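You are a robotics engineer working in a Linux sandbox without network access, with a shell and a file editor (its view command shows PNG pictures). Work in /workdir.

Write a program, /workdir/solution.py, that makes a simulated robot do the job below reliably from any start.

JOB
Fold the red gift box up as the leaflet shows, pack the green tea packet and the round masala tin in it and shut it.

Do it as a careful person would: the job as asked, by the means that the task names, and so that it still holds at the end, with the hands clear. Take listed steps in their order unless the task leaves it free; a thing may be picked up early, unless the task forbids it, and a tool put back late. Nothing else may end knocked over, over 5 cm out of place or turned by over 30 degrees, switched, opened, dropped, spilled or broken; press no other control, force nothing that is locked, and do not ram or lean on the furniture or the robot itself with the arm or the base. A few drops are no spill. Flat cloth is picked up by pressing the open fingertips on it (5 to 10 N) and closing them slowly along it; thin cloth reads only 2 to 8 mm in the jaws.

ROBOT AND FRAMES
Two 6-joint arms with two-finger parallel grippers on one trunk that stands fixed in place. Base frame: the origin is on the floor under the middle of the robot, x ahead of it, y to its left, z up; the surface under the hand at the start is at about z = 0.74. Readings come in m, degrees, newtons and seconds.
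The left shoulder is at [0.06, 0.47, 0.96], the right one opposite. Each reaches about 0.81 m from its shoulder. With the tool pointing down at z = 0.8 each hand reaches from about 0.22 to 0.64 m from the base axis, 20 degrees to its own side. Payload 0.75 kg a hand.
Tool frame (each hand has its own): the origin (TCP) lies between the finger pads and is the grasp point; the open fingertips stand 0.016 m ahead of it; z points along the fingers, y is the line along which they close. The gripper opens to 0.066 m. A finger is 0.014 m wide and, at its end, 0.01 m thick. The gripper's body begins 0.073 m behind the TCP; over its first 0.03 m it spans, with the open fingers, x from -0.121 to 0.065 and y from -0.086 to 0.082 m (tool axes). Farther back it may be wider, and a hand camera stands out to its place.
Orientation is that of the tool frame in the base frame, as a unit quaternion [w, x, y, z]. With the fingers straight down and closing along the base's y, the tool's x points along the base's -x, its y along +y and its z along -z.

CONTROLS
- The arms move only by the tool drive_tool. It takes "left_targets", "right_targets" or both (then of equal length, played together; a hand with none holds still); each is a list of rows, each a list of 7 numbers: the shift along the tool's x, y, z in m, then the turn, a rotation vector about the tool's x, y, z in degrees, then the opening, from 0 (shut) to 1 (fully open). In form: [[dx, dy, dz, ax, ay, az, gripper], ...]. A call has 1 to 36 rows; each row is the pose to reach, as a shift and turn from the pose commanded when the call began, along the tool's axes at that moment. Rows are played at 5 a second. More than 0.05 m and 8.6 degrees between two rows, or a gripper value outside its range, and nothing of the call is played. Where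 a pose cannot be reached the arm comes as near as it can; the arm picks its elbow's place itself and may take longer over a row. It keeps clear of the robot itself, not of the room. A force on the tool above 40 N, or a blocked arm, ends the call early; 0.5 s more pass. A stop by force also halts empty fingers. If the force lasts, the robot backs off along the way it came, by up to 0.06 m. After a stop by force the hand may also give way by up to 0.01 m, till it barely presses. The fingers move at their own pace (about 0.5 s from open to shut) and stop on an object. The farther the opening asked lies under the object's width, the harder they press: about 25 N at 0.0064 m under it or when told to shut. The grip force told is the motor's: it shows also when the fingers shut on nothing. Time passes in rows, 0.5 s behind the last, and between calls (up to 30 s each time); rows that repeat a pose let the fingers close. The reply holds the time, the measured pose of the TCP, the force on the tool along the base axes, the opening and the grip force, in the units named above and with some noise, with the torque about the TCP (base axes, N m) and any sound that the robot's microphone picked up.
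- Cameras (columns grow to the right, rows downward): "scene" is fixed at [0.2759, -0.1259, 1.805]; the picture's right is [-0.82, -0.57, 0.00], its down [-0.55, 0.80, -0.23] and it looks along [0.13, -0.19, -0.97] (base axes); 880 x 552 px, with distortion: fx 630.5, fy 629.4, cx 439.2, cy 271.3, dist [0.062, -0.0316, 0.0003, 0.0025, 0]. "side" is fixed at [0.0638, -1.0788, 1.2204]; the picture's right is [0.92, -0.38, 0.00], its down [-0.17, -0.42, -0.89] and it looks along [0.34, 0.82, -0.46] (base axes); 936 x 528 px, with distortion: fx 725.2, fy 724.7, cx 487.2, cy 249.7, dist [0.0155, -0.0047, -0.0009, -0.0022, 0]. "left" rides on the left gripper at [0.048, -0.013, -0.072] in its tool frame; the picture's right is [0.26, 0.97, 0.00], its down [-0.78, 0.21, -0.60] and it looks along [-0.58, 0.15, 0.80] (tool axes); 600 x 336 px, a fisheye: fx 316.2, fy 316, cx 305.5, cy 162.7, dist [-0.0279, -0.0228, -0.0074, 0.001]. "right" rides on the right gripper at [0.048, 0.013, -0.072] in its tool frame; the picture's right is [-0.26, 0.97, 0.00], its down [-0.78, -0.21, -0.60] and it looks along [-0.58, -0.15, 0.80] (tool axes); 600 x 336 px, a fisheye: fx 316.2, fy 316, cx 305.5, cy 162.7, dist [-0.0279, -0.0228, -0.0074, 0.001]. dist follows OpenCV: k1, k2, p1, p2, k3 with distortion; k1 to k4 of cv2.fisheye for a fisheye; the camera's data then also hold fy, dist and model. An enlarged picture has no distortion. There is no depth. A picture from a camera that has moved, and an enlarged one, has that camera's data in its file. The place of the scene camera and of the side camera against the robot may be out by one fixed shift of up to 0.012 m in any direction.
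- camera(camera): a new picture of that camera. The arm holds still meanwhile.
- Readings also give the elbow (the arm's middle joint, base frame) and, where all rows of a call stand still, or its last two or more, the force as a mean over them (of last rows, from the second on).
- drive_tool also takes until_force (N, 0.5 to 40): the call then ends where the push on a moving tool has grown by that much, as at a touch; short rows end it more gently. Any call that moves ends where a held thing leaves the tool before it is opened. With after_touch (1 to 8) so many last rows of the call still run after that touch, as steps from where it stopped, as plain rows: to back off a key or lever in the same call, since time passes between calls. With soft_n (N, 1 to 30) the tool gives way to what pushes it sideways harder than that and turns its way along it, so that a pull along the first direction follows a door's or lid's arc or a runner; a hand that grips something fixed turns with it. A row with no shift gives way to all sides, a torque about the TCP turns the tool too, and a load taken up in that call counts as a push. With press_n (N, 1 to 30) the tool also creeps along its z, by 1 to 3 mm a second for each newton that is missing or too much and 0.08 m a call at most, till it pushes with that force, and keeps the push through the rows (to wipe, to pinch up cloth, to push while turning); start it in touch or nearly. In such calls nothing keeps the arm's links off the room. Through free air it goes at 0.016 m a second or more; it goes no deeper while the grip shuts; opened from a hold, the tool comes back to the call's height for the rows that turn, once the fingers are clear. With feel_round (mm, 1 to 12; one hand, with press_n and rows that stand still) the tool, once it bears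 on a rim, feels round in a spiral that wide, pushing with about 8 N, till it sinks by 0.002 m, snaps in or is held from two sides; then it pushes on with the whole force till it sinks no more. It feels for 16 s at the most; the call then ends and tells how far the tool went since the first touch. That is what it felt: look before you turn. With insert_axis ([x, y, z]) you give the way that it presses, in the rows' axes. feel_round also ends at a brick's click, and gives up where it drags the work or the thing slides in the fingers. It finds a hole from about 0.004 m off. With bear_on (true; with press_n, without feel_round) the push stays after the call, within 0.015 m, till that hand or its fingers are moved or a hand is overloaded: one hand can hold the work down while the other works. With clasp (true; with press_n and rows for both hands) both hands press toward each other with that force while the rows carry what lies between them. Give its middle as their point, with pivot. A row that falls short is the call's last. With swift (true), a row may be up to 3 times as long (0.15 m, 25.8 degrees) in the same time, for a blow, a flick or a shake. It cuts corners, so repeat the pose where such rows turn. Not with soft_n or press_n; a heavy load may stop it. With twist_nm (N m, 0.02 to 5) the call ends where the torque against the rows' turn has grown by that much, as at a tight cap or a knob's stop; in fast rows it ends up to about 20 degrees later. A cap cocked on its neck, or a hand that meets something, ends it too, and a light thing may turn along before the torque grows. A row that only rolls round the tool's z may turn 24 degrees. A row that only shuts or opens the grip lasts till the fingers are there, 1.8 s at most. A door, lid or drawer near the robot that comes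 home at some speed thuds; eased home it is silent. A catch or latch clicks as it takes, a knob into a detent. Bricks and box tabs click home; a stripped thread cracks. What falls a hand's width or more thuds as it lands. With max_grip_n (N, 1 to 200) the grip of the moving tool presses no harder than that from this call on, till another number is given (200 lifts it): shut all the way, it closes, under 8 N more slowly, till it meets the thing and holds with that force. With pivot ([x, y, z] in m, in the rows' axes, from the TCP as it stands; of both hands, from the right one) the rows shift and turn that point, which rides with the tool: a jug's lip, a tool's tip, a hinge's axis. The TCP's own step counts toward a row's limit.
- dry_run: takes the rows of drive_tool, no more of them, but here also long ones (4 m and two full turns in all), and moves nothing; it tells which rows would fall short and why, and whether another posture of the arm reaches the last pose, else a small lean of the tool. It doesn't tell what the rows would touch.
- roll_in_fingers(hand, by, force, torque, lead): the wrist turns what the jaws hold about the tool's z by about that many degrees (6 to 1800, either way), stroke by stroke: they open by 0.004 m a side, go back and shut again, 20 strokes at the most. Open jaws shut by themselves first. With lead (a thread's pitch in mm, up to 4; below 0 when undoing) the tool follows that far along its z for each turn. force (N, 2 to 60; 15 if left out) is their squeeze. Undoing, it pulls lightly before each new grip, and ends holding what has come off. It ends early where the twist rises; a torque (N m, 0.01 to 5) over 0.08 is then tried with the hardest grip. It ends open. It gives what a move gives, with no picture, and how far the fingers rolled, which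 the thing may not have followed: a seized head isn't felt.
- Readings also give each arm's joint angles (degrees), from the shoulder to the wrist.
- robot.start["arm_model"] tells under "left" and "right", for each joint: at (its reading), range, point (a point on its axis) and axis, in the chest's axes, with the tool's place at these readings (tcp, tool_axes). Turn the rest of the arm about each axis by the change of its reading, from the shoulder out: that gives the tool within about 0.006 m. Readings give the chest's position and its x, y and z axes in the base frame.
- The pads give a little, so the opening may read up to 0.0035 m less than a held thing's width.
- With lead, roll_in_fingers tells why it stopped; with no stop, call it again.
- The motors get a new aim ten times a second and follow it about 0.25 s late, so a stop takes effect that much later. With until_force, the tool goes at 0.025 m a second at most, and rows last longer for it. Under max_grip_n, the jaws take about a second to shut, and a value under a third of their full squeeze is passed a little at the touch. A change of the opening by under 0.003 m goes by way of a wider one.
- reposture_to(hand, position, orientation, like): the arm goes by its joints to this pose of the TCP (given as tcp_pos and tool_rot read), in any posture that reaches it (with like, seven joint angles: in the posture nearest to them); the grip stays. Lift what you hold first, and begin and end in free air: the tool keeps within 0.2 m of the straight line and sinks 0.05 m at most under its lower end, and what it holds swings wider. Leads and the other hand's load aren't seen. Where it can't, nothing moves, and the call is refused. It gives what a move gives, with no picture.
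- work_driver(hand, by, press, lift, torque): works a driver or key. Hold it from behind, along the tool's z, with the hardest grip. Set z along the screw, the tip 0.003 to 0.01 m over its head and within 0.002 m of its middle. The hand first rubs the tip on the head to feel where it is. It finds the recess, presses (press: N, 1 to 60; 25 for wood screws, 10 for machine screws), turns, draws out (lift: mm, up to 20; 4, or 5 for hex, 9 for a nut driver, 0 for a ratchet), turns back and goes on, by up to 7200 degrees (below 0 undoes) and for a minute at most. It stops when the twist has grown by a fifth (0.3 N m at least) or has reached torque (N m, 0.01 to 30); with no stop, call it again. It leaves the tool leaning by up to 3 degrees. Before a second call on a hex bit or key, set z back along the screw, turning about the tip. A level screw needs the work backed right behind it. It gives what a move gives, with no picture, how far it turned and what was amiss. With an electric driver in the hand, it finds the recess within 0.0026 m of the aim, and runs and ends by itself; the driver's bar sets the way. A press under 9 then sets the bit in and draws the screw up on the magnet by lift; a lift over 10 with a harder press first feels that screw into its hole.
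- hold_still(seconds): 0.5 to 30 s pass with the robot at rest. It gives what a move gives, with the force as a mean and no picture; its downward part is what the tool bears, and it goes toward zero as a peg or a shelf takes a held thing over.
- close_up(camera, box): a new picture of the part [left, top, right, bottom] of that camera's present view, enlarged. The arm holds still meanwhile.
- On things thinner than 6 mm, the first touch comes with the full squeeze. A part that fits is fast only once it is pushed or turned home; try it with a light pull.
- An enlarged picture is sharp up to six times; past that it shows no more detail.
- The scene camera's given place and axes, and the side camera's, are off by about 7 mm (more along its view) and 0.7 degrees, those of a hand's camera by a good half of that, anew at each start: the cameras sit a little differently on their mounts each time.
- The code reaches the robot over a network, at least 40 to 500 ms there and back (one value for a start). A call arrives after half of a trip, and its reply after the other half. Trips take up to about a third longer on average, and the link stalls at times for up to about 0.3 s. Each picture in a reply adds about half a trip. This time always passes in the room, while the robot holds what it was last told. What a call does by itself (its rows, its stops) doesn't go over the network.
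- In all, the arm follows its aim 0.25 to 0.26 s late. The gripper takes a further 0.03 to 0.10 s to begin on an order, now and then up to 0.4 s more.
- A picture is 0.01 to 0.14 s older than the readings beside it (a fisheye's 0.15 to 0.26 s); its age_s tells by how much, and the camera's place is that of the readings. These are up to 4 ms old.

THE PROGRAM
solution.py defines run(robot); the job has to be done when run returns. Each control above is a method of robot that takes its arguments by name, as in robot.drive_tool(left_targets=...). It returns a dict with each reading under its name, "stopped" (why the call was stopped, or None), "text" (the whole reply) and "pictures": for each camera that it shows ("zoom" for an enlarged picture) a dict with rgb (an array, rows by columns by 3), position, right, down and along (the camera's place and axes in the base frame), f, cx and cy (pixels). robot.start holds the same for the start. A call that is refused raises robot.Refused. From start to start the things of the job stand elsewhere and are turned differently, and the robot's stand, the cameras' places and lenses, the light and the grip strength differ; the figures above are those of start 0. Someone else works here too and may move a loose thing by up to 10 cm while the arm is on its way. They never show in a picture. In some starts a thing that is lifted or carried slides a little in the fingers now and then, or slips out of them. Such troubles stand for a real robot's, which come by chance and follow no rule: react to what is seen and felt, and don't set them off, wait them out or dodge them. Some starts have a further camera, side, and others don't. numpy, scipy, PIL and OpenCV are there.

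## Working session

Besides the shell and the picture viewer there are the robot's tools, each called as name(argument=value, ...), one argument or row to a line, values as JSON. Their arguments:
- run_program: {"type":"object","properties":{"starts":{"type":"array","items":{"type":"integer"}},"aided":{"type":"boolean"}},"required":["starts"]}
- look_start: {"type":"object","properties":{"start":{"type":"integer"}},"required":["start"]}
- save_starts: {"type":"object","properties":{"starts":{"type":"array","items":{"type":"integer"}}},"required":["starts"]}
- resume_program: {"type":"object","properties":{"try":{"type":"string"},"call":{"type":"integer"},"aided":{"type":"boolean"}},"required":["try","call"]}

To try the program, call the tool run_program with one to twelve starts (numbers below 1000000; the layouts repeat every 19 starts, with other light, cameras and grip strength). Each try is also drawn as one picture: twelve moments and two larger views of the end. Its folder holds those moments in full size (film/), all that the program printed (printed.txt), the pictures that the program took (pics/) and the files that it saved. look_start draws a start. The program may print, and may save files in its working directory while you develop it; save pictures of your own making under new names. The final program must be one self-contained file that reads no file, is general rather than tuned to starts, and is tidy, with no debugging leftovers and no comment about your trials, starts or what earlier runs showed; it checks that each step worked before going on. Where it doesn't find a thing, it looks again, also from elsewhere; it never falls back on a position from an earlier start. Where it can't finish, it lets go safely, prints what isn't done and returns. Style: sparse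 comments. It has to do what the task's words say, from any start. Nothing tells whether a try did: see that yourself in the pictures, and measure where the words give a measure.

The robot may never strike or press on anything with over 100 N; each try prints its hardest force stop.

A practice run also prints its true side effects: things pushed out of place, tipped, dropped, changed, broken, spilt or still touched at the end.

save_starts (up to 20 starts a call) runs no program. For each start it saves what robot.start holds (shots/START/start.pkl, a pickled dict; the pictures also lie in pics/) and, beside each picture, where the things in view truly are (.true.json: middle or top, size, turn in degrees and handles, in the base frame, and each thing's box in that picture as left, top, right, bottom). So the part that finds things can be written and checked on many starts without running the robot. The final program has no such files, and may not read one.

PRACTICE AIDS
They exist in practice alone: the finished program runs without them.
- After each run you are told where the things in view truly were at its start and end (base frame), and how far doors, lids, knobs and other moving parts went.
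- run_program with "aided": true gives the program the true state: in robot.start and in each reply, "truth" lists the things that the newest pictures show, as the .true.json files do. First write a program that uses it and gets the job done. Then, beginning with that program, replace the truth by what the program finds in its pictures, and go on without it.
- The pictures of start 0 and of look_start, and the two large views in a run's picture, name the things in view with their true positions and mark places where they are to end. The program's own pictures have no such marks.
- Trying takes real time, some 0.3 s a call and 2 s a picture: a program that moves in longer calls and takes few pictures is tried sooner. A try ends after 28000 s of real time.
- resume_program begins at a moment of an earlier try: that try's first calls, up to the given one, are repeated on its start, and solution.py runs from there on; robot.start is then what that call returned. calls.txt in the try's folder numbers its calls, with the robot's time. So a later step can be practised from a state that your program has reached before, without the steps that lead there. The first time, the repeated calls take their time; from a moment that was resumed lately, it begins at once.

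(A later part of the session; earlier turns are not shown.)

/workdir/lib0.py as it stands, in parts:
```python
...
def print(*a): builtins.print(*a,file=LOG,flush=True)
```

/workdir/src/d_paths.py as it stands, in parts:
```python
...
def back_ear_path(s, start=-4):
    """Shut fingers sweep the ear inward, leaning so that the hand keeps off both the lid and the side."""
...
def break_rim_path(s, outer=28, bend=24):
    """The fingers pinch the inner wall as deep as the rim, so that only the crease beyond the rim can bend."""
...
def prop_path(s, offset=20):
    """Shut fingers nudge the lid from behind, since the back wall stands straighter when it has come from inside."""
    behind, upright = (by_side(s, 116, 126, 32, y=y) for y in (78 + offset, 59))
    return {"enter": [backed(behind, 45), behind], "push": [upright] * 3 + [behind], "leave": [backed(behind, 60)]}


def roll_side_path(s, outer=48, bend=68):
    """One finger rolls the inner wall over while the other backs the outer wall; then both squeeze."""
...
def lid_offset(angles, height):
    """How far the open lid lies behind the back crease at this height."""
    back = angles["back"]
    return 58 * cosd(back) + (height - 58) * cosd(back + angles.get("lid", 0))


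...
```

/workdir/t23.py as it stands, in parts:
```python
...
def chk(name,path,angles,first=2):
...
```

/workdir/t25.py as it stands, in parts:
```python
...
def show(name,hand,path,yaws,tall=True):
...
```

```bash
cd /workdir; cat src/g_worker.py; cat t23.py
```

```text
def partner(hand):
    return HANDS[hand == "left"]


def thing_corners(name, at, height=0):
    outline = np.array(THINGS[name]) * 1.1
    return to_world(at, np.vstack([np.insert(outline, 2, height + z, 1) for z in (0, 17)]))


class Worker:
    """Moves the hands about the box and keeps track of it."""

    def __init__(self, robot):
        self.robot, self.body = robot, Body(robot)
        self.arm, self.eyes = self.body.arm, Eyes(robot, self.body)
        self.room = Room(self.arm)
        self.at, self.angles, self.unsure, self.held_from = None, {}, [], 0
        self.holding, self.carrying, self.packed, self.calibrated = {}, {}, {}, set()

    def angle(self, name):
        return self.angles.get(name, 0)

    def expect(self, angles, *unsure):
        """The angles that the next move should leave, and the options among which the next look is to choose."""
        self.angles.update(angles)
        self.unsure += unsure

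    def wait(self, seconds=0.5):
        self.body.take(self.robot.hold_still(seconds=seconds))

    def world(self, points, at=None):
        origin, B = place(self.at if at is None else at)
        return [(origin + B @ p / 1000, B @ R, None if g is None else g / 1000, -n * Z if np.isscalar(n) else B @ n) for p, R, g, n in points]

    def go(self, hand, points, step=0.035, limit=None, at=None):
        points = [opened(point, 0)[0] for point in points] if hand in self.carrying else points
        self.body.move(step=step, limit=limit, **{hand: self.world(points, at)})

    def box_points(self):
        return to_world(self.at, dots(self.angles))

    def obstacles(self, hand):
        other = self.arm[partner(hand)]
        p, R, joints, _ = other.links(other.aim)
        blocks = gripper(other.width * 1000)
        points = [p + np.r_[corners(blocks), blocks.mean(1)] @ R.T / 1000, np.linspace(joints[2], joints[4], 8) - 0.03 * Z, self.room.thing_points()]
        return np.vstack(points + ([] if self.at is None else [self.box_points()]))

    def travel(self, hand, goal, opening=None):
        arm, load = self.arm[hand], self.carrying.get(hand, [None])[0]
        blocks = gripper(1000 * max(opening or 0, arm.width), load)
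        nodes, rows = self.room.route(hand, goal, blocks, self.obstacles(hand)), []
        arm.bias = 0.3 * arm.bias
        for a, b in zip(nodes, nodes[1:]):
            if a[4] * b[4] < 0:
                if rows:
                    self.body.play({hand: rows})
                self.body.repose(hand, b)
                rows = []
                continue
            p, R = arm.fk(np.linspace(a, b, 21))
            turn = np.degrees(np.arccos(np.clip(((R[1:] * R[:-1]).sum((1, 2)) - 1) / 2, -1, 1)))
            n = int(20 * max(np.linalg.norm(np.diff(p, axis=0), axis=1).max() / 0.04, turn.max() / 7.5) * (1.3 if load else 1)) + 1
            rows += [(q, arm.grip, 0 * Z) for q in np.linspace(a, b, n + 1)[1:]]
        rows.append((goal, arm.grip, 0 * Z))
        if opening is not None and not load:
            rows[len(rows) // 2:] = [(q, opening, push) for q, _, push in rows[len(rows) // 2:]]
        self.body.play({hand: rows}, None if load else 200)

    def travel_to(self, hand, point, flip, at=None):
        p, R, opening, _ = self.world([point], at)[0]
        self.travel(hand, self.arm[hand].ik(p, R, flip)[0], opening)

    def park(self, hand):
        arm = self.arm[hand]
        p = V(0.3, 0.42 if hand == "left" else -0.47, 1.0)
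        q = arm.ik(p, rot(Z, 40 if hand == "left" else -40) @ DOWN, False)[0]
        if np.abs(q - arm.aim).max() > 0.1:
            self.travel(hand, q)

    def withdraw(self, hand):
        """Opens the hand where it is and draws it back."""
        arm = self.arm[hand]
        p, R = arm.pose()
        if self.room.clearance(arm, arm.aim, gripper(1000 * arm.width), self.obstacles(hand))[0] > 25 and p[2] > BOARD_Z + 0.04:
            return
        opening = min(max(arm.width + 0.008, 0.024), OPEN)
        self.body.play({hand: [(arm.q + arm.offset, arm.grip, 0 * Z)] * 2})
        self.body.move(step=0.012, limit=200, **{hand: [(p + 0.002 * Z, R, g) for g in (opening / 2 + arm.width / 2, opening, opening)]})
        for away in (Z - R[:, 2], -R[:, 2], Z):
            try:
                return self.body.move(step=0.015, **{hand: [(p + 0.07 * unit(away), R)]})
            except Trouble:
                continue

    def postures(self, hand, targets, far):
        """Of random postures that aim the hand's camera at the targets from these distances, the clear ones."""
        arm, rng = self.arm[hand], np.random.default_rng(len(far))
        roll, bearing, tilt, flip = rng.random((4, len(far)))
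        R = about(2, 2 * np.pi * bearing) @ about(1, np.radians(58) * tilt) @ about(2, 2 * np.pi * roll) @ DOWN
        eye = self.eyes.mount[hand][0]
        ray = R @ unit(-eye * (0.8, 1, 1))
        p = targets - ray * far[:, None] - R @ eye
        q, room = arm.ik(p, R, flip < 0.25)
        ok = np.flatnonzero((room > 0.1) & (np.abs(q[:, 4]) > 0.35) & (p[:, 2] > 0.82) & (ray[:, 2] < -0.5))[:350]
        gap, outline = self.room.clearance(arm, q[ok], gripper(66), self.obstacles(hand)[::3])
        ok = ok[(gap > 38) & (outline[..., 2].min(-1) > 0.8)]
        return q[ok], far[ok]

    def viewpoints(self, hand, count):
        """A tour of postures, as unlike as can be, from which the hand's camera sees the blank."""
        arm, (far, aside) = self.arm[hand], np.random.default_rng(0).random((2, 3000))
        targets = to_world(self.at, V(0, 60, 0)) + aside[:, None] * 0.1 * unit((arm.shoulder - place(self.at)[0]) * (1, 1, 0))
        q, far = self.postures(hand, targets, 0.2 + 0.25 * far ** 2)
        q, chosen = q[far <= np.percentile(far, 55)] if len(q) > 40 else q, [arm.aim]
        for k in range(min(count, len(q))):
            unlike = np.linalg.norm((q[:, None] - chosen) * (3, 3, 3, 1, 1.5, 0.7), axis=-1).min(1)
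            chosen.append(q[(unlike * ((q[:, 4] < 0) == (hand == "right" and k >= count - 2))).argmax()])
        tour = [chosen.pop(0)]
        while chosen:
            tour.append(chosen.pop(np.argmin([np.abs(c - tour[-1]).max() + 9 * (c[4] * tour[-1][4] < 0) for c in chosen])))
        return tour[1:]

    def lookout(self, hand, focus, elsewhere):
        """A posture from which the hand's camera sees this point of the box and that leaves the scene camera its view."""
        arm, target = self.arm[hand], to_world(self.at, V(*focus))
        q, far = self.postures(hand, target, np.linspace(0.21, 0.42, 2500 + elsewhere)[np.random.default_rng(0).permutation(2500)])
        if not len(q):
            return arm.aim
        p, R, joints, _ = arm.links(q)
        eye, scene = to_local(self.at, p + R @ self.eyes.mount[hand][0]) - focus, self.eyes.pose("scene")[0]
        blocks = gripper(66)
        body = np.concatenate([p[:, None] + np.r_[corners(blocks), blocks.mean(1)] @ np.swapaxes(R, 1, 2) / 1000,
                               np.linspace(joints[:, 2], joints[:, 4], 12, axis=1)], 1)

        def shadow(points):
            return ((points - scene) / (points - scene)[..., 2:])[..., :2]

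        hidden = (cKDTree(shadow(self.box_points())).query(shadow(body), distance_upper_bound=0.02)[0] < 1).mean(1)
        way = np.abs((q - arm.aim) * (2, 2, 2, 1, 1, 1)).max(1) + 2 * (q[:, 4] * arm.aim[4] < 0)
        bearing = eye / np.linalg.norm(eye, axis=1)[:, None]
        behind = np.maximum(bearing[:, 1] + 0.25, 0) * (self.angle("back") > 45)
        cost = 2.5 * hidden + 6 * far + 3 * behind + 3 * np.abs(bearing[:, 2] - 0.78) + (-0.3 if elsewhere else 0.35) * way
        return q[cost.argmin()]

    def views(self, *hands, whole=False):
        self.wait()
        things = [thing_corners(name, at) for name, at in self.room.things.items()]
        things += [thing_corners(name, self.in_world(at), 2) for name, at in self.packed.items()]
        for hand, (name, _, _) in self.carrying.items():
            p, R = self.arm[hand].pose()
            things.append(p + corners(gripper(64, name)[-1:]) @ R.T / 1000)
        scene = self.eyes.view("scene", things=things) if whole else self.eyes.zoom(self.box_points(), things)
        return [scene] + [self.eyes.view(hand, things=things) for hand in hands]

    def in_world(self, local):
        return V(*to_world(self.at, V(*local[:2], 0))[0, :2], self.at[2] + local[2])

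    def in_box(self, at):
        return V(*to_local(self.at, place(at)[0])[0, :2], at[2] - self.at[2])

    def believe(self, fit):
        self.at, self.angles, self.unsure = fit.at, fit.angles, []

    def look(self, hand="right", focus=(0, 0, 30)):
        """Finds the box's place and angles anew: near where it was, else all round, else from elsewhere."""
        for tries in range(4):
            if tries == 2 and partner(hand) not in self.holding:
                self.park(partner(hand))
            self.travel(hand, self.lookout(hand, focus, tries // 2), OPEN)
            unsure = self.unsure + [between("lid", self.angle("lid") - 10, self.angle("lid") + 10, 2)] * bool(self.angle("back") > 20)
            views = self.views(hand)
            fit = Fit(views, self.at, self.angles)
            fit.track(unsure, 35)
            if fit.holds():
                self.believe(fit)
                return views
            fit = Fit(self.views(whole=True) + views[1:], self.at, self.angles)
            fit.track(unsure, 130)
            if fit.holds():
                self.at = fit.at
        raise Trouble("the box doesn't look as it should")

    def glance(self, hand):
        """A last look from where the hand stands, before it touches the box."""
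        views = self.views(hand)
        fit = Fit(views, self.at, self.angles)
        fit.refine({name: 1.5 for name in self.angles}, (10, 7, 5, 3.5, 2.5, 2), slack=3)
        if not fit.holds(25):
            raise Trouble("the box has moved")
        self.believe(fit)
        return views

    def reach(self, hand, make, variants=((),)):
        """Takes the hand to the start of the best of the paths make(*variant), and gives that variant."""
        margins = np.array([self.room.margin(hand, make(*variant), self.at[None], tall_points(self.angles))[0] for variant in variants])
        merit = np.minimum(margins, 12) - 0.2 * np.arange(len(variants))[:, None] - 2.0 * ((self.arm[hand].aim[4] < 0) != V(0, 1))
        k, flip = np.unravel_index((merit - 99 * (margins < 0)).argmax(), merit.shape)
        if margins[k, flip] < -1:
            raise Trouble("the %s hand doesn't reach the box" % hand)
        self.travel_to(hand, key_poses(make(*variants[k]))[0], flip)
        self.glance(hand)
        self.go(hand, key_poses(make(*variants[k]))[:1])
        self.body.settle(hand, tol=0.0012)
        return variants[k]

    def enter(self, hand, make, *variants, step=0.012):
        """Reaches the best path, follows it to the box, and gives the path."""
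        path = make(*self.reach(hand, make, variants or ((),)))
        self.go(hand, path["enter"][1:], step)
        return path

    def hold(self, hand, s):
        if hand not in self.holding:
            self.park(partner(hand))
            paths = holds(s, self.angles)
            path = self.enter(hand, lambda path: path, *[(path,) for path in paths])
            self.body.settle(hand, tol=0.0015, tries=1 + (self.angle(("outer", s)) < 10))
            self.holding[hand], self.held_from = self.world(path["leave"]), s
            self.go(hand, path["hold"], 0.004)

    def let_go(self):
        for hand in list(self.holding):
            self.body.move(step=0.015, **{hand: self.holding.pop(hand)})
            self.park(hand)

    def slide(self, hand, path, flip, way):
        self.park(partner(hand))
        self.travel_to(hand, path["enter"][0], flip)
        self.glance(hand)
        way = way + (self.at - way[0]) * np.linspace(1, 0, len(way))[:, None]
        self.go(hand, path["enter"][:1])
        self.body.settle(hand, tol=0.0015, tries=2)
        self.go(hand, path["enter"][1:], 0.012)
        self.go(hand, path["hold"], 0.004, 15)
        held, flat = path["hold"][-1], not has_handle(self.angles)
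        count = int(distance(way[1:], way[:-1]).sum() / (7 if flat else 13)) + 2
        rows = np.array([np.interp(np.linspace(0, 1, count), np.linspace(0, 1, len(way)), column) for column in way.T]).T
        points = [self.world([held if flat else raised(held, 2)], at)[0] for at in rows]
        # A pressed blank drags on the board, and the arm must lead by that force.
        points = [(*b[:3], b[3] - 0.3 * b[3][2] * (b[0] - a[0]) / (np.linalg.norm(b[0] - a[0]) + 1e-4)) for a, b in zip(points, points[1:])]
        try:
            self.body.move(**{hand: points + points[-1:]})
        finally:
            p, R = self.arm[hand].pose()
            self.at = rows[1 + np.argmin([np.linalg.norm(point[0] - p) + 0.1 * np.linalg.norm(point[1] - R) for point in points])]
        self.go(hand, path["leave"], 0.015, 200)
        if hand == "left":
            self.park(hand)
        self.look()

    def plan(self, teams, near):
        self.check_things()
        return plan_station(self.room, self.at, self.angles, teams, near)

    def bring(self, teams, near=None, spare=3):
        """Slides the box to where one of the teams of hands can do its work, and tells which."""
        for slides in range(5):
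            margins = [team_margin(self.room, team, self.at[None], self.angles)[0] for team in teams]
            if max(margins) > (0.5 if slides else spare) and self.room.standing(self.at[None], self.angles, 12)[0] > -15:
                return int(np.argmax(np.minimum(margins, 6)))
            team, slide = self.plan(teams, near)
            if slide is None:
                return team
            self.slide(*slide)
        raise Trouble("the box doesn't stay where it is slid")

    def find_blank(self):
        self.wait()
        view = self.eyes.view("scene")
        fit = Fit([view], red_middle(view) * (1, 1, 0), {})
        fit.search(130, 180, 13)
        fit.search(15, 6, 5)
        fit.refine({})
        if not fit.holds(100):
            raise Trouble("the flat box is not in sight")
        self.believe(fit)
        return view

    def find_thing(self, name):
        """Looks all over the board and round it, first by the scene camera and then by the hands' cameras."""
        self.room.things.pop(name, None)
        for camera in ("scene", *HANDS):
            for hand in set(HANDS) - set(self.holding):
                self.park(hand)
            self.wait()
            view = self.eyes.view(camera)
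            for _ in range(3 if camera == "scene" else 1):
                at, score = find_thing(view, name, self.room.board, 480)
                view.hide(thing_corners(name, at))
                if camera == "scene":
                    at, score = find_thing(self.eyes.zoom(to_world(at, V((-60, -60, 17), (60, 60, 17)))), name, at, 24)
                if score > 0.45:
                    self.room.things[name] = at
                    return
        raise Trouble("the %s is not in sight" % name)

    def check_things(self):
        """Sees whether the loose things still lie where they did."""
        view = self.eyes.view("scene") if self.room.things else None
        for name, near in list(self.room.things.items()):
            at, score = find_thing(view, name, near, 120)
            if score > 0.4:
                self.room.things[name] = at
            elif view.sample(view.free, to_world(near, V(0, 0, 17)))[0] > 0.5:
                self.find_thing(name)

    def calibrate(self, hand):
        """Learns the hand's joint offsets and its camera's place from views of the flat blank."""
        eyes = self.eyes
        self.park(partner(hand))
        self.park(hand)
        self.find_blank()
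        first, good = len(eyes.sightings), 0
        eyes.places.append(self.at)
        eyes.sight("scene", eyes.zoom(self.box_points()))
        for q in self.viewpoints(hand, 15 if hand == "right" else 11):
            self.travel(hand, q, OPEN)
            self.wait()
            if eyes.sight(hand, eyes.view(hand)):
                good += 1
                if good in (1, 3):
                    eyes.adjust()
        eyes.adjust()
        self.park(hand)
        view = self.find_blank()
        if good < 5 or distance(self.at, eyes.places[-1]) > 5:
            del eyes.sightings[first:]
            eyes.adjust()
        else:
            self.calibrated.add(hand)
        self.room.board = find_board(view, self.room.board)
from loc import *
for _f in sorted(glob.glob('/workdir/src/[a-y]_*.py')): exec(compile(open(_f).read(),_f,'exec'))
def fine(angles): 
    P=[strew(p[3],5) for p in PANELS.values()]
    return np.vstack([p@R.T+t for p,(R,t) in zip(P,unfold(angles).values())]), np.concatenate([[k]*len(p) for k,p in enumerate(P)])
def chk(name,path,angles,first=2):
    pts,lab=fine(angles); out=[]
    for leg,ps in (path.items() if isinstance(path,dict) else [('',path)]):
        best=(99,)
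        for p in ps:
            G=gripper(p[2])
            for b in range(first,len(G)):
                g=gap_to(G[b:b+1],(pts-p[0])@p[1]); i=g.argmin()
                if g[i]<best[0]: best=(round(g[i],1),b,NAMES[lab[i]])
        out.append((leg,*best))
    print(name,*[o for o in out if o[1]<12])
W={'front':85,'back':83}
R={'front':88,'back':86,**{(n,s):90 for n in('front ear','back ear','outer','rim','inner') for s in(1,-1)}}
if __name__=='__main__':
  for tag,A in (('walls',W),('rolled',R),('w-',{**R,('wing',-1):93}),('ww',{**R,('wing',-1):93,('wing',1):93}),('wwt',{**R,('wing',-1):93,('wing',1):93,'tuck':50}),('wwt+',{**R,('wing',-1):93,('wing',1):93,'tuck':50,'lid':8})):
    H=handle_paths(A,X); print(tag,len(H))
    for k,h in enumerate(H): chk('  handle%d'%k,h,A)
  chk('clamp',clamp_path(-1),{**R,('wing',-1):93},0)
  chk('clamp',clamp_path(-1),{**R,('wing',-1):85},0)
  chk('wing',wing_path(1,lid_offset(R,112)),{**R,('wing',-1):93,('wing',1):0})
  chk('pack tin',pack_path(TIN,berth(TIN,1)),R); chk('pack tea',pack_path(TEA,berth(TEA,1)),R); chk('nudge',nudge_path(1,14,16),R)
  chk('tuck',tuck_path(1,86,0),{**R,('wing',-1):93,('wing',1):93})
```

```bash
cd /workdir; export OMP_NUM_THREADS=1; cat src/z_dev.py; cat > t33.py <<'E'
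from t23 import *
for s in (1,-1):
    A={'front':85,'back':79,**{(n,t):87 for n in('front ear','back ear') for t in(1,-1)}}
    for o,r,i in ((28,2,22),(20,0,112),(48,45,22),(82,30,8)):
        B={**A,('outer',s):o,('rim',s):r,('inner',s):i}
        print(s,o,r,i)
        chk(' break',break_rim_path(s),B)
    B={**A,('outer',s):48,('rim',s):45,('inner',s):22}
    chk(' prop',prop_path(s,lid_offset(B,126)),B,0)
    chk(' roll',roll_side_path(s),{**B,'back':85})
    chk(' bear',back_ear_path(s),{'front':85,'back':82})
E
python3 t33.py
```

```text
import time, pickle, traceback, os
np.set_printoptions(precision=3,suppress=True,linewidth=200)
LOG=open('log.txt','a')
def note(*a): print(*a,file=LOG,flush=True)
TN={'front':'front wall','back':'back wall','lid':'lid','tuck':'tuck flap'}
for _s,_w in ((1,'right'),(-1,'left')):
    for _k,_v in (('front ear','front ear'),('back ear','back ear'),('wing','lid wing'),('outer','outer wall'),('rim','wall top'),('inner','inner wall')): TN[_k,_s]=_w+' '+_v
def short(n): return n[0] if isinstance(n,str) else ''.join(w[0] for w in n[0].split())+'+-'[n[1]<0]
class Spy:
    def __init__(s,robot):
        s._r=robot; s.start=robot.start; s.Refused=robot.Refused; s.n=0; s.T={}; s.clock=0; s.upd(robot.start); s.trace=open('trace.txt','a')
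    def upd(s,r):
        s.clock=r.get('clock',s.clock)
        for t in r.get('truth') or []: s.T[t['name'].replace('red gift box','').strip()]=dict(t,n=s.n)
    def angles(s,since=-1): return {k:s.T[v]['now'] for k,v in TN.items() if v in s.T and s.T[v]['n']>=since}
    def told(s,since=-1): return ' '.join('%s%.0f'%(short(k),a) for k,a in s.angles(since).items() if abs(a)>1.5)
    def __getattr__(s,k):
        f=getattr(s._r,k)
        def g(**a):
            try: r=f(**a)
            except s.Refused as e: note('  REFUSED',s.n,k,str(e)[:150]); raise
            s.n+=1; s.upd(r)
            if r.get('stopped'): note('  STOP',s.n,r['stopped'][:110])
            for m in re.findall(r'heard:.*|.*out of reach.*',r['text']): note('  TEXT',s.n,m[:170])
            if k in('drive_tool','hold_still'):
                h='left' if 'left_targets' in a else 'right'; b=s.T.get('',{})
                print(s.n,'%.0f'%s.clock,h[0] if k=='drive_tool' else '.',len(a.get(h+'_targets',[])),'F',*np.round(r[h+'_ft_force']).astype(int),'w%.1f/%.0f'%(r[h+'_grip_width']*1000,r[h+'_grip_force']),s.told(s.n),*([b['centre'][:2],b['yaw'],'tilt%d'%b['tilt'] if b['tilt'] else ''] if b.get('n')==s.n else []),file=s.trace,flush=True)
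            return r
        return g
    def at(s,n=''): t=s.T[n]; return V(*t['centre'][:2],t['yaw'])
def dump(name,obj): pickle.dump(obj,open(name+'.pkl','wb'))
def pack_view(v): return dict(pic={**v.picture,'rgb':cv2.imencode('.png',v.picture['rgb'])[1]},eye=v.eye,R=v.R,slack=v.slack,free=cv2.imencode('.png',v.free.astype(np.uint8))[1],grey=v.grey)
AID=True; STOP_AFTER=99; MAXFAIL=4; MAXT=2000
class Halt(BaseException): pass
_holds=Fit.holds; _find=find_thing; DEV=None
def dev_holds(fit,least=60):
    ok=_holds(fit,least); d=DEV
    if d.mode:
        f,n=(c.sum() for c in fit.score()); d.count='%d/%d%s'%(f,n,'' if ok else ' NOHOLD')
        if not ok and not AID: note('  ',d.mode,d.robot.n,d.count)
        return ok or AID
    return ok
Fit.holds=dev_holds
def find_thing(view,name,near,span,height=0):
    at,score=_find(view,name,near,span,height); d=DEV; e=''
    if name in d.robot.T and d.frame:
        t=d.true(name); e=np.round((at-t)*(1000,1000,1),1); e[2]=(e[2]+90)%180-90 if name==TEA else 0
    note('   thing',d.robot.n,name[6:9],span,height,'score %.2f'%score,'err',e)
    if span<100: dump('thing%04d'%d.robot.n+('z' if view.slack[0]>1 else ''),dict(view=pack_view(view),name=name,near=near,span=span,height=height,true=d.true(name) if len(e) else None))
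    return at,score
class Dev(Job):
    mode=None; frame=None; index=0; fails=0
    def true(s,n=''):
        a,b=s.frame; t=s.robot.at(n); return V(*(b[:2]+(rot(Z,b[2]-a[2])@V(*(t-a)[:2],0))[:2]),t[2]+b[2]-a[2])
    def calibrate(s,hand):
        super().calibrate(hand)
        if '' in s.robot.T: s.frame=(s.robot.at(),s.eyes.places[-1].copy())
        note(' calib',hand,len(s.eyes.sightings),s.calibrated,np.degrees(s.arm[hand].offset).round(1),(s.eyes.fix[hand][:3]*1000).round(1))
    def views(s,*a,**k):
        s.since=s.robot.n+2; v=super().views(*a,**k); R=s.robot
        dump('look%04d'%R.n,dict(mode=s.mode,views=[pack_view(x) for x in v],at=s.at,angles=dict(s.angles),unsure=s.unsure,true=s.true() if s.frame else None,tangles=R.angles(),fresh=list(R.angles(s.since)),step=s.index)); return v
    def look(s,*a,**k):
        s.mode='look'
        try: return super().look(*a,**k)
        finally: s.mode=None
    def glance(s,*a):
        s.mode='glance'
        try: return super().glance(*a)
        finally: s.mode=None
    def believe(s,fit):
        R=s.robot
        if s.mode and s.frame:
            t=s.true(); e=np.r_[to_local(t,place(fit.at)[0])[0,:2],turn_between(t[2],fit.at[2])]; fresh=R.angles(s.since)
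            bad={k:fit.angles.get(k,0)-a for k,a in fresh.items() if abs(fit.angles.get(k,0)-a)>3}
            fix=AID and (np.hypot(*e[:2])>3.5 or abs(e[2])>1.5 or any(abs(x)>7 for k,x in bad.items() if k[0] not in('rim','inner')) or any(abs(bad.get(('rim',u),0)+bad.get(('inner',u),0))>9 for u in(1,-1)))
            note('  ',s.mode,R.n,'t%.0f'%R.clock,s.count,'e',*e.round(1),*['%s%+.0f'%(short(k),x) for k,x in bad.items()],'FIXED' if fix else '',('| '+R.told()) if s.mode=='look' else '')
            if fix:
                if np.hypot(*e[:2])>3.5 or abs(e[2])>1.5: fit.at=V(*t[:2],fit.at[2]-e[2])
                fit.angles.update({k:a for k,a in fresh.items() if k in fit.angles or abs(a)>3})
        elif s.mode: note('  ',s.mode,R.n,'t%.0f'%R.clock,s.count,fit.at,*['%s%.0f'%(short(k),a) for k,a in fit.angles.items() if abs(a)>1.5 and s.mode=='look'])
        super().believe(fit)
    def slide(s,h,path,flip,way):
        note('  slide',s.robot.n,h,path['hold'][-1][0].round(),flip,way[0],way[-1]); super().slide(h,path,flip,way)
        note('  slid off by',np.round((s.at-way[-1])*(1000,1000,1),1))
    def parts(s): return dict(job=s,body=s.body,eyes=s.eyes,room=s.room,**s.arm)
    def save(s):
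        skip=('robot','body','eyes','room','arm','arms','reply','scene')
        dump('state%04d'%s.robot.n,dict({k:{a:b for a,b in o.__dict__.items() if a not in skip} for k,o in s.parts().items()},n=s.robot.n,T=s.robot.T))
    def achieve(s,step,*args,**k):
        s.index=[i for i,x in enumerate(s.steps()) if x[1]==step and tuple(x[2:])==args][0]
        if s.index>STOP_AFTER: raise Halt
        def logged(*a):
            if s.robot.clock>MAXT: raise Halt
            s.save(); note('STEP',s.index,step.__name__,*a,'call',s.robot.n,'t%.0f'%s.robot.clock)
            try: return step(*a)
            except (Trouble,s.robot.Refused) as e:
                note('  TROUBLE',s.robot.n,e,[f.name for f in traceback.extract_tb(e.__traceback__)][1:6]); s.fails+=1
                if s.fails>MAXFAIL: raise Halt
                raise
        return super().achieve(logged,*args,moves=7)
def dev_run(robot,states=None,shift=0):
    global DEV
    robot=Spy(robot)
    if 'pictures' in robot.start and len(robot.start['pictures'])>2: dump('start',robot.start); DEV=d=Dev(robot)
    else:
        f=states if isinstance(states,str) else min(states,key=lambda f:np.abs(pickle.load(open('/workdir/runs/'+f+'.pkl','rb'))['right']['told'][0]-Arm(robot.start,'right').told[0]).sum())
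        S=pickle.load(open('/workdir/runs/'+f+'.pkl','rb')); now=robot.start; robot.start=pickle.load(open('/workdir/runs/'+f.split('/')[0]+'/start.pkl','rb')); dump('start',robot.start)
        DEV=d=Dev(robot)
        for k,o in d.parts().items(): o.__dict__.update(S[k])
        d.index+=shift; d.fails=0; robot.n=S['n']; robot.T=S['T']; robot.upd(now); d.body.take(now); note('RESUMED',f)
    try: d.work(d.index)
    except Halt: note('HALT')
    except Exception: note(traceback.format_exc())
    note('END',robot.n,'t%.0f'%robot.clock,robot.told())
def warm(robot):
    """Fresh start with the calibration of an earlier run of the same start."""
    global DEV
    import glob
    robot=Spy(robot); dump('start',robot.start)
    f=[f for f in sorted(glob.glob('/workdir/calib/*.pkl')) if np.abs(np.array(pickle.load(open(f,'rb'))['key'])-robot.start['pictures']['scene']['position']).max()<1e-4][0]
    S=pickle.load(open(f,'rb')); DEV=d=Dev(robot); note('WARM',f)
    d.eyes.__dict__.update(S['eyes']); d.room.board=S['room']['board']; d.calibrated=S['job']['calibrated']; d.frame=S['job'].get('frame')
    for h,arm in d.arm.items(): arm.offset=S[h]['offset']; arm.sync(); d.body.repose(h,arm.aim)
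    d.park('left'); d.park('right'); d.find_blank()
    return d
def graft(robot,run,calib,index,prep=None):
    """Goes on from a moment of an old try, with the angles taken from the truth."""
    global DEV
    robot=Spy(robot); now=robot.start; robot.start=pickle.load(open('/workdir/runs/'+run+'/start.pkl','rb')); dump('start',robot.start)
    S=pickle.load(open('/workdir/calib/%d.pkl'%calib,'rb')); DEV=d=Dev(robot); note('GRAFT')
    d.eyes.__dict__.update(S['eyes']); d.room.board=S['room']['board']; d.calibrated=S['job']['calibrated']; d.frame=S['job'].get('frame')
    d.body.take(now)
    try:
        for h,arm in d.arm.items(): arm.offset=S[h]['offset']; arm.sync(); arm.grip=arm.width
        for h,arm in d.arm.items():
            p,R=arm.pose(); d.body.move(step=.01,**{h:[(p+.07*Z,R)]})
        for h,arm in d.arm.items(): d.body.repose(h,arm.aim)
        for c in ('scene','left','right'): robot.camera(camera=c)
        d.at=d.true(); d.angles=robot.angles(); note(d.at,robot.told())
        d.park('left'); d.park('right')
        for name in THINGS: d.find_thing(name)
        d.look(); d.work(index)
    except Halt: note('HALT')
    except Exception: note(traceback.format_exc())
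    note('END',robot.n,'t%.0f'%robot.clock,robot.told())
1 28 2 22
 break ('enter', np.float64(-6.4), 2, ('inner', 1)) ('bend', np.float64(-9.7), 2, ('inner', 1)) ('raise', np.float64(9.7), 3, ('front ear', 1)) ('leave', np.float64(4.9), 3, ('front ear', 1))
1 20 0 112
 break ('bend', np.float64(-10.7), 3, ('inner', 1)) ('raise', np.float64(-1.8), 3, ('inner', 1)) ('leave', np.float64(4.9), 3, ('front ear', 1))
1 48 45 22
 break ('bend', np.float64(-8.9), 3, ('inner', 1)) ('raise', np.float64(-10.3), 2, ('inner', 1)) ('leave', np.float64(-10.9), 2, ('inner', 1))
1 82 30 8
 break ('bend', np.float64(-12.5), 4, ('inner', 1)) ('raise', np.float64(-7.9), 3, ('inner', 1)) ('leave', np.float64(-11.2), 3, ('inner', 1))
 prop ('enter', np.float64(10.7), 1, ('wing', 1)) ('push', np.float64(10.7), 1, ('wing', 1))
 roll ('roll', np.float64(-10.9), 2, ('inner', 1)) ('squeeze', np.float64(-8.0), 5, ('inner', 1)) ('leave', np.float64(-11.0), 2, ('inner', 1))
 bear ('enter', np.float64(3.0), 2, ('back ear', 1)) ('bend', np.float64(2.9), 4, ('front ear', 1))
-1 28 2 22
 break ('enter', np.float64(-6.3), 3, ('inner', -1)) ('bend', np.float64(-9.8), 3, ('inner', -1)) ('raise', np.float64(9.7), 2, ('front ear', -1)) ('leave', np.float64(4.9), 2, ('front ear', -1))
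-1 20 0 112
 break ('bend', np.float64(-11.1), 2, ('inner', -1)) ('raise', np.float64(-1.8), 2, ('inner', -1)) ('leave', np.float64(4.9), 2, ('front ear', -1))
-1 48 45 22
 break ('bend', np.float64(-8.5), 2, ('inner', -1)) ('raise', np.float64(-10.3), 3, ('inner', -1)) ('leave', np.float64(-10.9), 3, ('inner', -1))
-1 82 30 8
 break ('bend', np.float64(-14.1), 4, ('inner', -1)) ('raise', np.float64(-7.9), 2, ('inner', -1)) ('leave', np.float64(-11.4), 2, ('inner', -1))
 prop ('enter', np.float64(10.7), 0, ('wing', -1)) ('push', np.float64(10.7), 0, ('wing', -1))
 roll ('roll', np.float64(-10.9), 3, ('inner', -1)) ('squeeze', np.float64(-8.0), 5, ('inner', -1)) ('leave', np.float64(-11.3), 3, ('inner', -1))
 bear ('enter', np.float64(3.0), 3, ('back ear', -1)) ('bend', np.float64(2.9), 4, ('front ear', -1))
```

```bash
cd /workdir; export OMP_NUM_THREADS=1; cat t25.py; time python3 t25.py show
```

```text
from mock import *
import mock
W={'front':85,'back':83}
n=7
r=Fake(n); j=Mock(r); j.T={**truth(n%19+19*(n<19)),**truth(n)}; j.at=tat(j.T['red gift box']); j.room.board=None
j.room.off_board=lambda p: np.full(p.shape[:-2],-99.)
def show(name,hand,path,yaws,tall=True):
    print(name)
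    ys=np.arange(-.3,.01,.03)
    for x in (.33,.36,.39,.42):
        row=''
        for yaw in yaws:
            st=np.array([(x,y,yaw) for y in ys]); m=j.room.margin(hand,path,st,tall_points(W) if tall else None)
            row+=''.join('.' if v.max()<1.5 else ('0123456789'[int(min(v.max()/2,9))] if v[0]>=v[1] else 'abcdefghij'[int(min(v.max()/2,9))]) for v in m)+' '
        print('  ',x,row)
if __name__=='__main__':
  yaws=range(-135,-14,15); print('        ',*['%-11d'%y for y in yaws])
  show('raise','right',raise_side_path(1),yaws); show('break','right',break_rim_path(1),yaws); show('roll','right',roll_side_path(1),yaws); show('clamp','left',clamp_path(-1),yaws)
  show('raise notall','right',raise_side_path(1),yaws,False); show('break notall','right',break_rim_path(1),yaws,False)
  show('inner','right',inner_flap(1).path(),yaws); show('back ear','right',back_ear_path(1),yaws); show('front ear','right',front_ear_path(1),yaws); show('pin','left',pin_path(-1),yaws)
         -135        -120        -105        -90         -75         -60         -45         -30         -15        
raise
   0.33 ........... ........... ........... 55fffffffff 999jjjjjjjj 99999jjjjjj 99999999iii 888776532.. 4321....... 
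   0.36 ........... ........... ........... 9jjjjiihhgg 999jjjjjjjj 999999jjjjj 999999987gf 5554320.... ........... 
   0.39 ........... ........... 3dddddddddc jjjjjjjiihh 999jjjjjjjj 999999jjjjj 7777776542. 0.......... ........... 
   0.42 ........... ........... jjihhgffeed jjjjjjjjjji 999jjjjjjjj 999998jjjih 44443321... ........... ........... 
break
   0.33 ........... ........... ........... ........... ........... ........... ........... ........... ........... 
   0.36 ........... ........... ........... ........... ........... ........... ........... ........... ........... 
   0.39 ........... ........... ........... ........... ........... ........... ........... ........... ........... 
   0.42 ........... ........... ........... ........... ........... ........... ........... ........... ........... 
roll
   0.33 ........... ........... ........... ........... ........... 2.......... 97421...... 9999865421. 9999864.... 
   0.36 ........... ........... .........23 ........... ........... 30......... 98642...... 999998654.. 98763...... 
   0.39 ........... ..........0 .........24 ........... ........... 31......... 987531..... 9988753.... 42......... 
   0.42 .........12 .......1111 .........25 ........... ........... 42......... 9976421.... 5542....... ........... 
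clamp
   0.33 .....257999 ...15799999 ..268999999 .02c2222c22 ........... ........... ........... ........... ........... 
   0.36 ......25799 ....2589999 ...47999999 ..354455667 ..20....122 ........... ........... ........... .......2222 
   0.39 .......2578 .....368999 ...25799999 ..146566778 ..12...1123 ...31...... ....2444333 ......4h777 .......1589 
   0.42 ........246 ......35799 ....2579999 ...25777789 ...31111234 ...11...... ....1543222 ......36877 ........479 
raise notall
   0.33 ........... ........... ........... 55fffffffff 999jjjjjjjj 99999jjjjjj 99999999iii 888776532.. 4321....... 
   0.36 ........... ........... ........... 9jjjjiihhgg 999jjjjjjjj 999999jjjjj 999999987gf 5554320.... ........... 
   0.39 ........... ........... 3dddddddddc jjjjjjjiihh 999jjjjjjjj 999999jjjjj 7777776542. 0.......... ........... 
   0.42 ........... ........... jjihhgffeed jjjjjjjjjji 999jjjjjjjj 999998jjjih 44443321... ........... ........... 
break notall
   0.33 ........... ........... ........... ........... ........... ........... ........... ........... ........... 
   0.36 ........... ........... ........... ........... ........... ........... ........... ........... ........... 
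   0.39 ........... ........... ........... ........... ........... ........... ........... ........... ........... 
   0.42 ........... ........... ........... ........... ........... ........... ........... ........... ........... 
inner
   0.33 ........... ........... ........... ..256788999 .....246898 .........12 ........... ........... ........... 
   0.36 ........... ........... 33333333333 ..247899997 .....135687 ..........1 ........... ........... ........... 
   0.39 ........... 11111111111 46677889986 ..146899985 ......24575 ........... ........... ........... ........... 
   0.42 33333333333 66667889964 47888999863 ..135799863 ......13452 ........... ........... ........... ........... 
back ear
   0.33 ........... ........... ...a..befed jjjjjjihg54 jjjjjj99876 89998877654 4444331.... ........... ........... 
   0.36 ........... ........dcb iiijjihgfed jjjjjii7654 jjjj9999887 66666654421 00......... ........... ........... 
   0.39 ........bbb c.....bdcbb jjjjihgfedc jjjjj876544 89999988876 344443220.. ........... ........... ........... 
   0.42 .......dddd jifeefedcb. jjjihgfed21 9j999876554 66777766544 ...0....... ........... ........... ........... 
front ear
   0.33 ........... ........... ...11111111 ........... ........... ........... ........... ........... ........... 
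   0.36 ........... 11111111111 .....111111 ........... ........... ........... ........... ........... ........... 
   0.39 11111111111 .2222222222 ......12334 ........... ........... ........... ........... ........... ........... 
   0.42 78999999998 ..245689999 ........122 ........... ........... ........... ........... ........... ........... 
pin
   0.33 ........246 .....357999 ..257999999 04655555667 331....1223 ........... ........... ........... ........... 
   0.36 .........13 ......35789 ...25799999 .2576666778 14210011234 ........... ........... ........... ........... 
   0.39 ........... .......2467 ....3579999 ..368777788 .3422122334 .431....... ........... ........... ........... 
   0.42 ........... ........135 .....257899 ..046888899 .1543223345 .231....... ..35421110. ........... ........... 
real	0m2.629s
user	0m2.519s
sys	0m0.108s
```

```bash
cd /workdir; export OMP_NUM_THREADS=1; cat src/e_room.py | sed -n 1,150p; cat > t34.py <<'E'
from t25 import *
yaws=range(-135,-14,15); print('        ',*['%-11d'%y for y in yaws])
P=break_rim_path(1)
for leg,k in (('enter',0),('enter',1),('bend',-1),('raise',-1),('leave',1),('leave',-1)):
    show('%s %d'%(leg,k),'right',[P[leg][k]],yaws)
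E
python3 t34.py
```

```text
class NoRoom(Trouble):
    pass


class Room:
    """What stands round the robot: the board, the leaflet behind it, the loose things, and the robot's own trunk."""

    def __init__(self, arms):
        self.arms, self.board, self.things = arms, None, {}

    def thing_points(self, without=None):
        points = [to_world(at, np.insert(np.vstack([rim_points(THINGS[name], 25)[:, :2], THINGS[name][::3]] if name == TEA else THINGS[name][::3]), 2, 17, 1))
                  for name, at in self.things.items() if name != without]
        return np.vstack([V(9, 9, 9), *points])

    def off_board(self, points):
        """By how many mm the farthest of the points lies beyond the board's edge."""
        return (np.abs(to_local(self.board, points.reshape(-1, 3))[:, :2]) - (420, 210)).max(-1).reshape(points.shape[:-1]).max(-1)

    def open_air(self, points):
        """Distance in mm from the trunk, the shoulders and the leaflet."""
        x, y, z = np.moveaxis(points * 1000, -1, 0)
        gap = np.minimum(np.max([x - 172, np.abs(y) - 655, np.abs(z - 813) - 33], 0), np.maximum(np.hypot(x - 60, np.abs(y) - 470) - 105, np.abs(z - 950) - 130))
        if self.board is not None:
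            across = to_local(self.board, points.reshape(-1, 3))[:, 1].reshape(x.shape)
            gap = np.minimum(gap, 222 + 0.5 * (z - 746) - across)
        return np.minimum(gap, 600 - y).min(-1)

    def clearance(self, arm, q, blocks, points):
        """For postures q: the least gap in mm from hand and forearm to the room and to points, and the hand's corners."""
        p, R, joints, _ = arm.links(q)
        hand = p[..., None, :] + corners(blocks) @ np.swapaxes(R, -1, -2) / 1000
        gap = np.minimum(self.open_air(hand), gap_to(blocks, (points - p[..., None, :]) @ R * 1000).min(-1))
        wrist = joints[..., 4, :] - arm.shoulder
        return np.minimum(np.minimum(gap, forearm_gap(joints, points)), 1000 * np.hypot(wrist[..., 0], wrist[..., 1]) - 175), hand

    def margin(self, hand, path, stations, tall=None, points=None, continuous=False):
        """For each station and each bend of the wrist, how many degrees the path keeps from the arm's limits."""
        arm, keys = self.arms[hand], key_poses(path)
        P, R = to_world(stations, np.array([k[0] for k in keys])), place(stations)[1][..., None, :, :] @ np.array([k[1] for k in keys])
        blocks, low, result = gripper(max(k[2] for k in keys)), [k[0][2] < 7 for k in keys], []
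        turns = np.array([k[1].ravel() for k in keys])
        swing = min(1.2 + 1.2 * np.arccos(np.clip(((turns @ turns.T).min() - 1) / 2, -1, 1)), 4.4)
        for flip in (False, True):
            q, room = arm.ik(P, R, flip)
            room = np.degrees(np.minimum(room, 0.7 * (np.abs(q[..., 4]) - 0.15)).min(-1))
            room[np.ptp(q, axis=-2).max(-1) > swing] = -9
            if continuous:
                room[(np.abs(np.diff(q, axis=-3)).max((-1, -2, -3)) > 1)] = -9
            ok = room > 0
            if ok.any():
                gap, outline = self.clearance(arm, q[ok], blocks, self.thing_points() if points is None else points)
                if tall is not None:
                    gap = np.minimum(gap, forearm_gap(arm.links(q[ok])[2], to_world(stations[ok], tall)[:, None]))
                if any(low) and points is None:
                    gap[:, 0] = np.minimum(gap[:, 0], 4 - self.off_board(outline[:, low, :16].reshape(len(gap), -1, 3)))
                room[ok] = np.minimum(room[ok], (gap.min(-1) - 8) / 1.5)
            result.append(room)
        return np.stack(result, -1)

    def standing(self, stations, angles, overhang):
        """By how many mm the box at these stations keeps clear; its base may jut out over the board's edge by overhang."""
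        points = dots(angles)
        outer = points[ConvexHull(points + 0.01 * np.sin(np.arange(points.size)).reshape(-1, 3)).vertices]
        gap = np.minimum(self.open_air(to_world(stations, outer)), overhang - self.off_board(to_world(stations, V((86, 56, 0), (-86, 56, 0), (86, -56, 0), (-86, -56, 0)))))
        ok = gap > 0
        near = cKDTree(points[points[:, 2] < 30, :2]).query(to_local(stations[ok], self.thing_points())[..., :2], distance_upper_bound=60)[0]
        gap[ok] = np.minimum(gap[ok], near.min(-1) - 20)
        return gap

    def route(self, hand, goal, blocks, points):
        """Postures that lead from the arm's aim to goal, clear of points. The wrist flips only between two of them."""
        arm = self.arms[hand]
        ends = [arm.aim, goal]
        nodes = list(ends)
        for q in ends:
            p, R = arm.fk(q)
            outward = unit((arm.shoulder - p) * (1, 1, 0)) + 0.6 * X
            for shift in (0.05 * Z, 0.12 * Z, 0.22 * Z, -0.1 * R[:, 2], 0.06 * Z + 0.12 * outward, 0.18 * Z + 0.12 * outward):
                nodes += [n for n, room in [arm.ik(p + shift, R, q[4] < 0)] if room > 0.02]
        for x, y, z, tilt in ((0.3, 0.42, 1.0, 0), (0.34, 0.33, 1.1, 40), (0.36, 0.45, 1.05, 40), (0.36, 0.15, 1.12, 45)):
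            p = V(x, y * np.sign(arm.shoulder[1]), z)
            R = rot(np.cross(p - arm.shoulder, Z), tilt) @ DOWN
            nodes += [n for n, room in (arm.ik(p, R, flip) for flip in (False, True)) if room > 0.02]

        def gaps(q):
            gap, outline = self.clearance(arm, q, blocks, points)
            return np.minimum(gap, (outline[..., 2].min(-1) - BOARD_Z) * 1000)

        allowed, tips = gaps(np.array(ends)) - 3, arm.fk(np.array(ends))[0]

        def lack(a, b):
            q = np.linspace(a, b, int(length(a, b) / 0.06) + 3)
            if a[4] * b[4] < 0:
                return np.max(45 - gaps(q))
            away = np.linalg.norm(arm.fk(q)[0][:, None] - tips, axis=-1)
            return np.max(np.minimum((allowed + 250 * away).min(1), 22) - gaps(q))

        def length(a, b):
            return np.abs((a - b) * (2, 2, 2, 1, 1, 1)).max()

        def search(nodes):
            queue, reached = [(0, 0, True, [0])], set()
            while queue:
                cost, worst, checked, trail = heapq.heappop(queue)
                if trail[-1] in reached:
                    continue
                if not checked:
                    short = max(lack(nodes[trail[-2]], nodes[trail[-1]]), 0)
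                    heapq.heappush(queue, (cost + 0.7 * short, max(worst, short), True, trail))
                elif trail[-1] == 1:
                    return worst, [nodes[i] for i in trail]
                else:
                    reached.add(trail[-1])
                    for i in set(range(len(nodes))) - reached:
                        heapq.heappush(queue, (cost + 0.1 + length(nodes[trail[-1]], nodes[i]), worst, False, trail + [i]))

        worst, way = search(nodes)
        if worst > 8:
            for q in ends:
                p, R = arm.fk(q)
                near, room = arm.ik(p + np.random.default_rng(0).uniform((-0.18, -0.18, 0), (0.18, 0.18, 0.2), (120, 3)), R, q[4] < 0)
                nodes += list(near[(room > 0.02) & (gaps(near) > 25)][:12])
            worst, way = search(nodes)
        if worst > 20:
            raise Trouble("the %s hand has no free way" % hand)
        return way


def forearm_gap(joints, points):
    a, d = joints[..., 2:3, :], joints[..., 4:5, :] - joints[..., 2:3, :]
    t = np.clip(((points - a) * d).sum(-1) / (d * d).sum(-1), 0, 1)
    return 1000 * np.linalg.norm(points - a - t[..., None] * d, axis=-1).min(-1) - 30


def turn_between(a, b):
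    return (b - a + 180) % 360 - 180


def distance(a, b):
    """Between places of the box, in mm, with a degree counted as 2.5 mm."""
    return np.hypot(1000 * np.linalg.norm((a - b)[..., :2], axis=-1), 2.5 * turn_between(a[..., 2], b[..., 2]))


STATIONS = np.stack(np.meshgrid(np.arange(0.24, 0.6, 0.015), np.arange(-0.5, 0.25, 0.02), np.arange(-180, 180, 7.5)), -1).reshape(-1, 3)


def tall_points(angles):
         -135        -120        -105        -90         -75         -60         -45         -30         -15        
enter 0
   0.33 ........... ........... .......3543 98888j9j999 999999jjjjj 9999999jjjj 99999999999 999998753.. 5531....... 
   0.36 ........... ........... .....497654 999999999jj 99999jjjjjj 9999999jjjj 99999999987 7766531.... ........... 
   0.39 ........... .......21.. 9h557998765 9999999jjjj 99999jjjjjj 9999999jjjj 99999987642 1.......... ........... 
   0.42 ........... ...2354320. 9j99999876g 99jjjjjjjjj 9999jjjjjjj 99999999jjj 56665542... ........... ........... 
enter 1
   0.33 ........... ........... ........... 555ff5555f5 99999999999 9999999jjjj 99999999999 9999987642. 876542..... 
   0.36 ........... ........... ........... 99999999988 999999999jj 99999999jjj 99999999976 88876542... 4321....... 
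   0.39 ........... ........... 66gg6666554 99999999998 9999999jjjj 999999999jj 99999987642 554431..... ........... 
   0.42 ........... d5555544210 99999877654 9999999999j 99999jjjjjj 9999999999i 777765532.. ........... ........... 
bend -1
   0.33 ........... ........... ........... 55555555555 99999999999 99999999999 hijjjjjjjjj ghijjjjjjjj 5fgijjjjjjh 
   0.36 11111111111 11111111111 55555555555 99999999999 99999999999 jjjjj999999 ijjjjjjjjji ghijjjjjjjh 56hijjjjjif 
   0.39 77777777777 99999999999 99999999999 99999999999 99999999999 jjjjjjj9998 jjjjjjjjjjh hijjjjjjjhf 678jjjjji62 
   0.42 99999999999 99999999999 99999999999 99999999999 jj999999998 jjjjjjjj886 jjjjjjjjjhe ijjjjjjjhfb 7899998862. 
raise -1
   0.33 99999999998 66666666666 f5555555555 55ff5555555 99j99999999 99999999999 jjjjjjjjjjj ijjjjjjjjjj fgijjjjjjjj 
   0.36 99999999996 99999999996 99999999997 99999999997 99999999998 jjj99999998 jjjjjjjjjjj ijjjjjjjjjj fgijjjjjjjj 
   0.39 99999999973 99999999974 99999999984 99999999985 99999999996 jjjjj999996 jjjjjjjjjjh ijjjjjjjjjh ghijjjjjjjh 
   0.42 9999999984. 9999999985. 99999999951 99999999962 99999999973 jjjjjjj9974 jjjjjjjjjie jjjjjjjjjif ghijjjjjjif 
leave 1
   0.33 33333333333 33333333333 33333333333 55ff5555555 99999999999 jjjj9999999 jjjjjjjjjji hijjjjjjjjj 5ghijjjjjji 
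   0.36 99999999999 99999999999 99999999999 99999999999 99999999999 jjjjj999999 jjjjjjjjjji iijjjjjjjji 67ijjjjjjih 
   0.39 99999999999 99999999999 99999999999 99999999999 j9999999999 jjjjjj99999 jjjjjjjjjii ijjjjjjjjig 789jjjjjii4 
   0.42 99999999998 99999999999 99999999999 99999999998 jj999999998 jjjjjjji896 jjjjjjjjjif jjjjjjjjigd 89999iiih5. 
leave -1
   0.33 99999999999 99999999999 99999999999 99999999999 99999999999 jjj99999999 jjjjjjjiiih jjjjjjjjjii 9jjjjjjjiii 
   0.36 99999999999 99999999999 99999999999 99999999999 99999999999 jjjj9999999 jjjjjjjiiih jjjjjjjjiii 99jjjjjiiih 
   0.39 99999999999 99999999999 99999999999 99999999999 j9999999999 jjjjji99999 jjjjjjjiiih jjjjjjjiiii 9999iiiiihh 
   0.42 99999999996 99999999997 99999999997 99999999998 j9999999997 jjjjjiih886 jjjjjjiiiif jjjjjjiiiie 99999987772 
```

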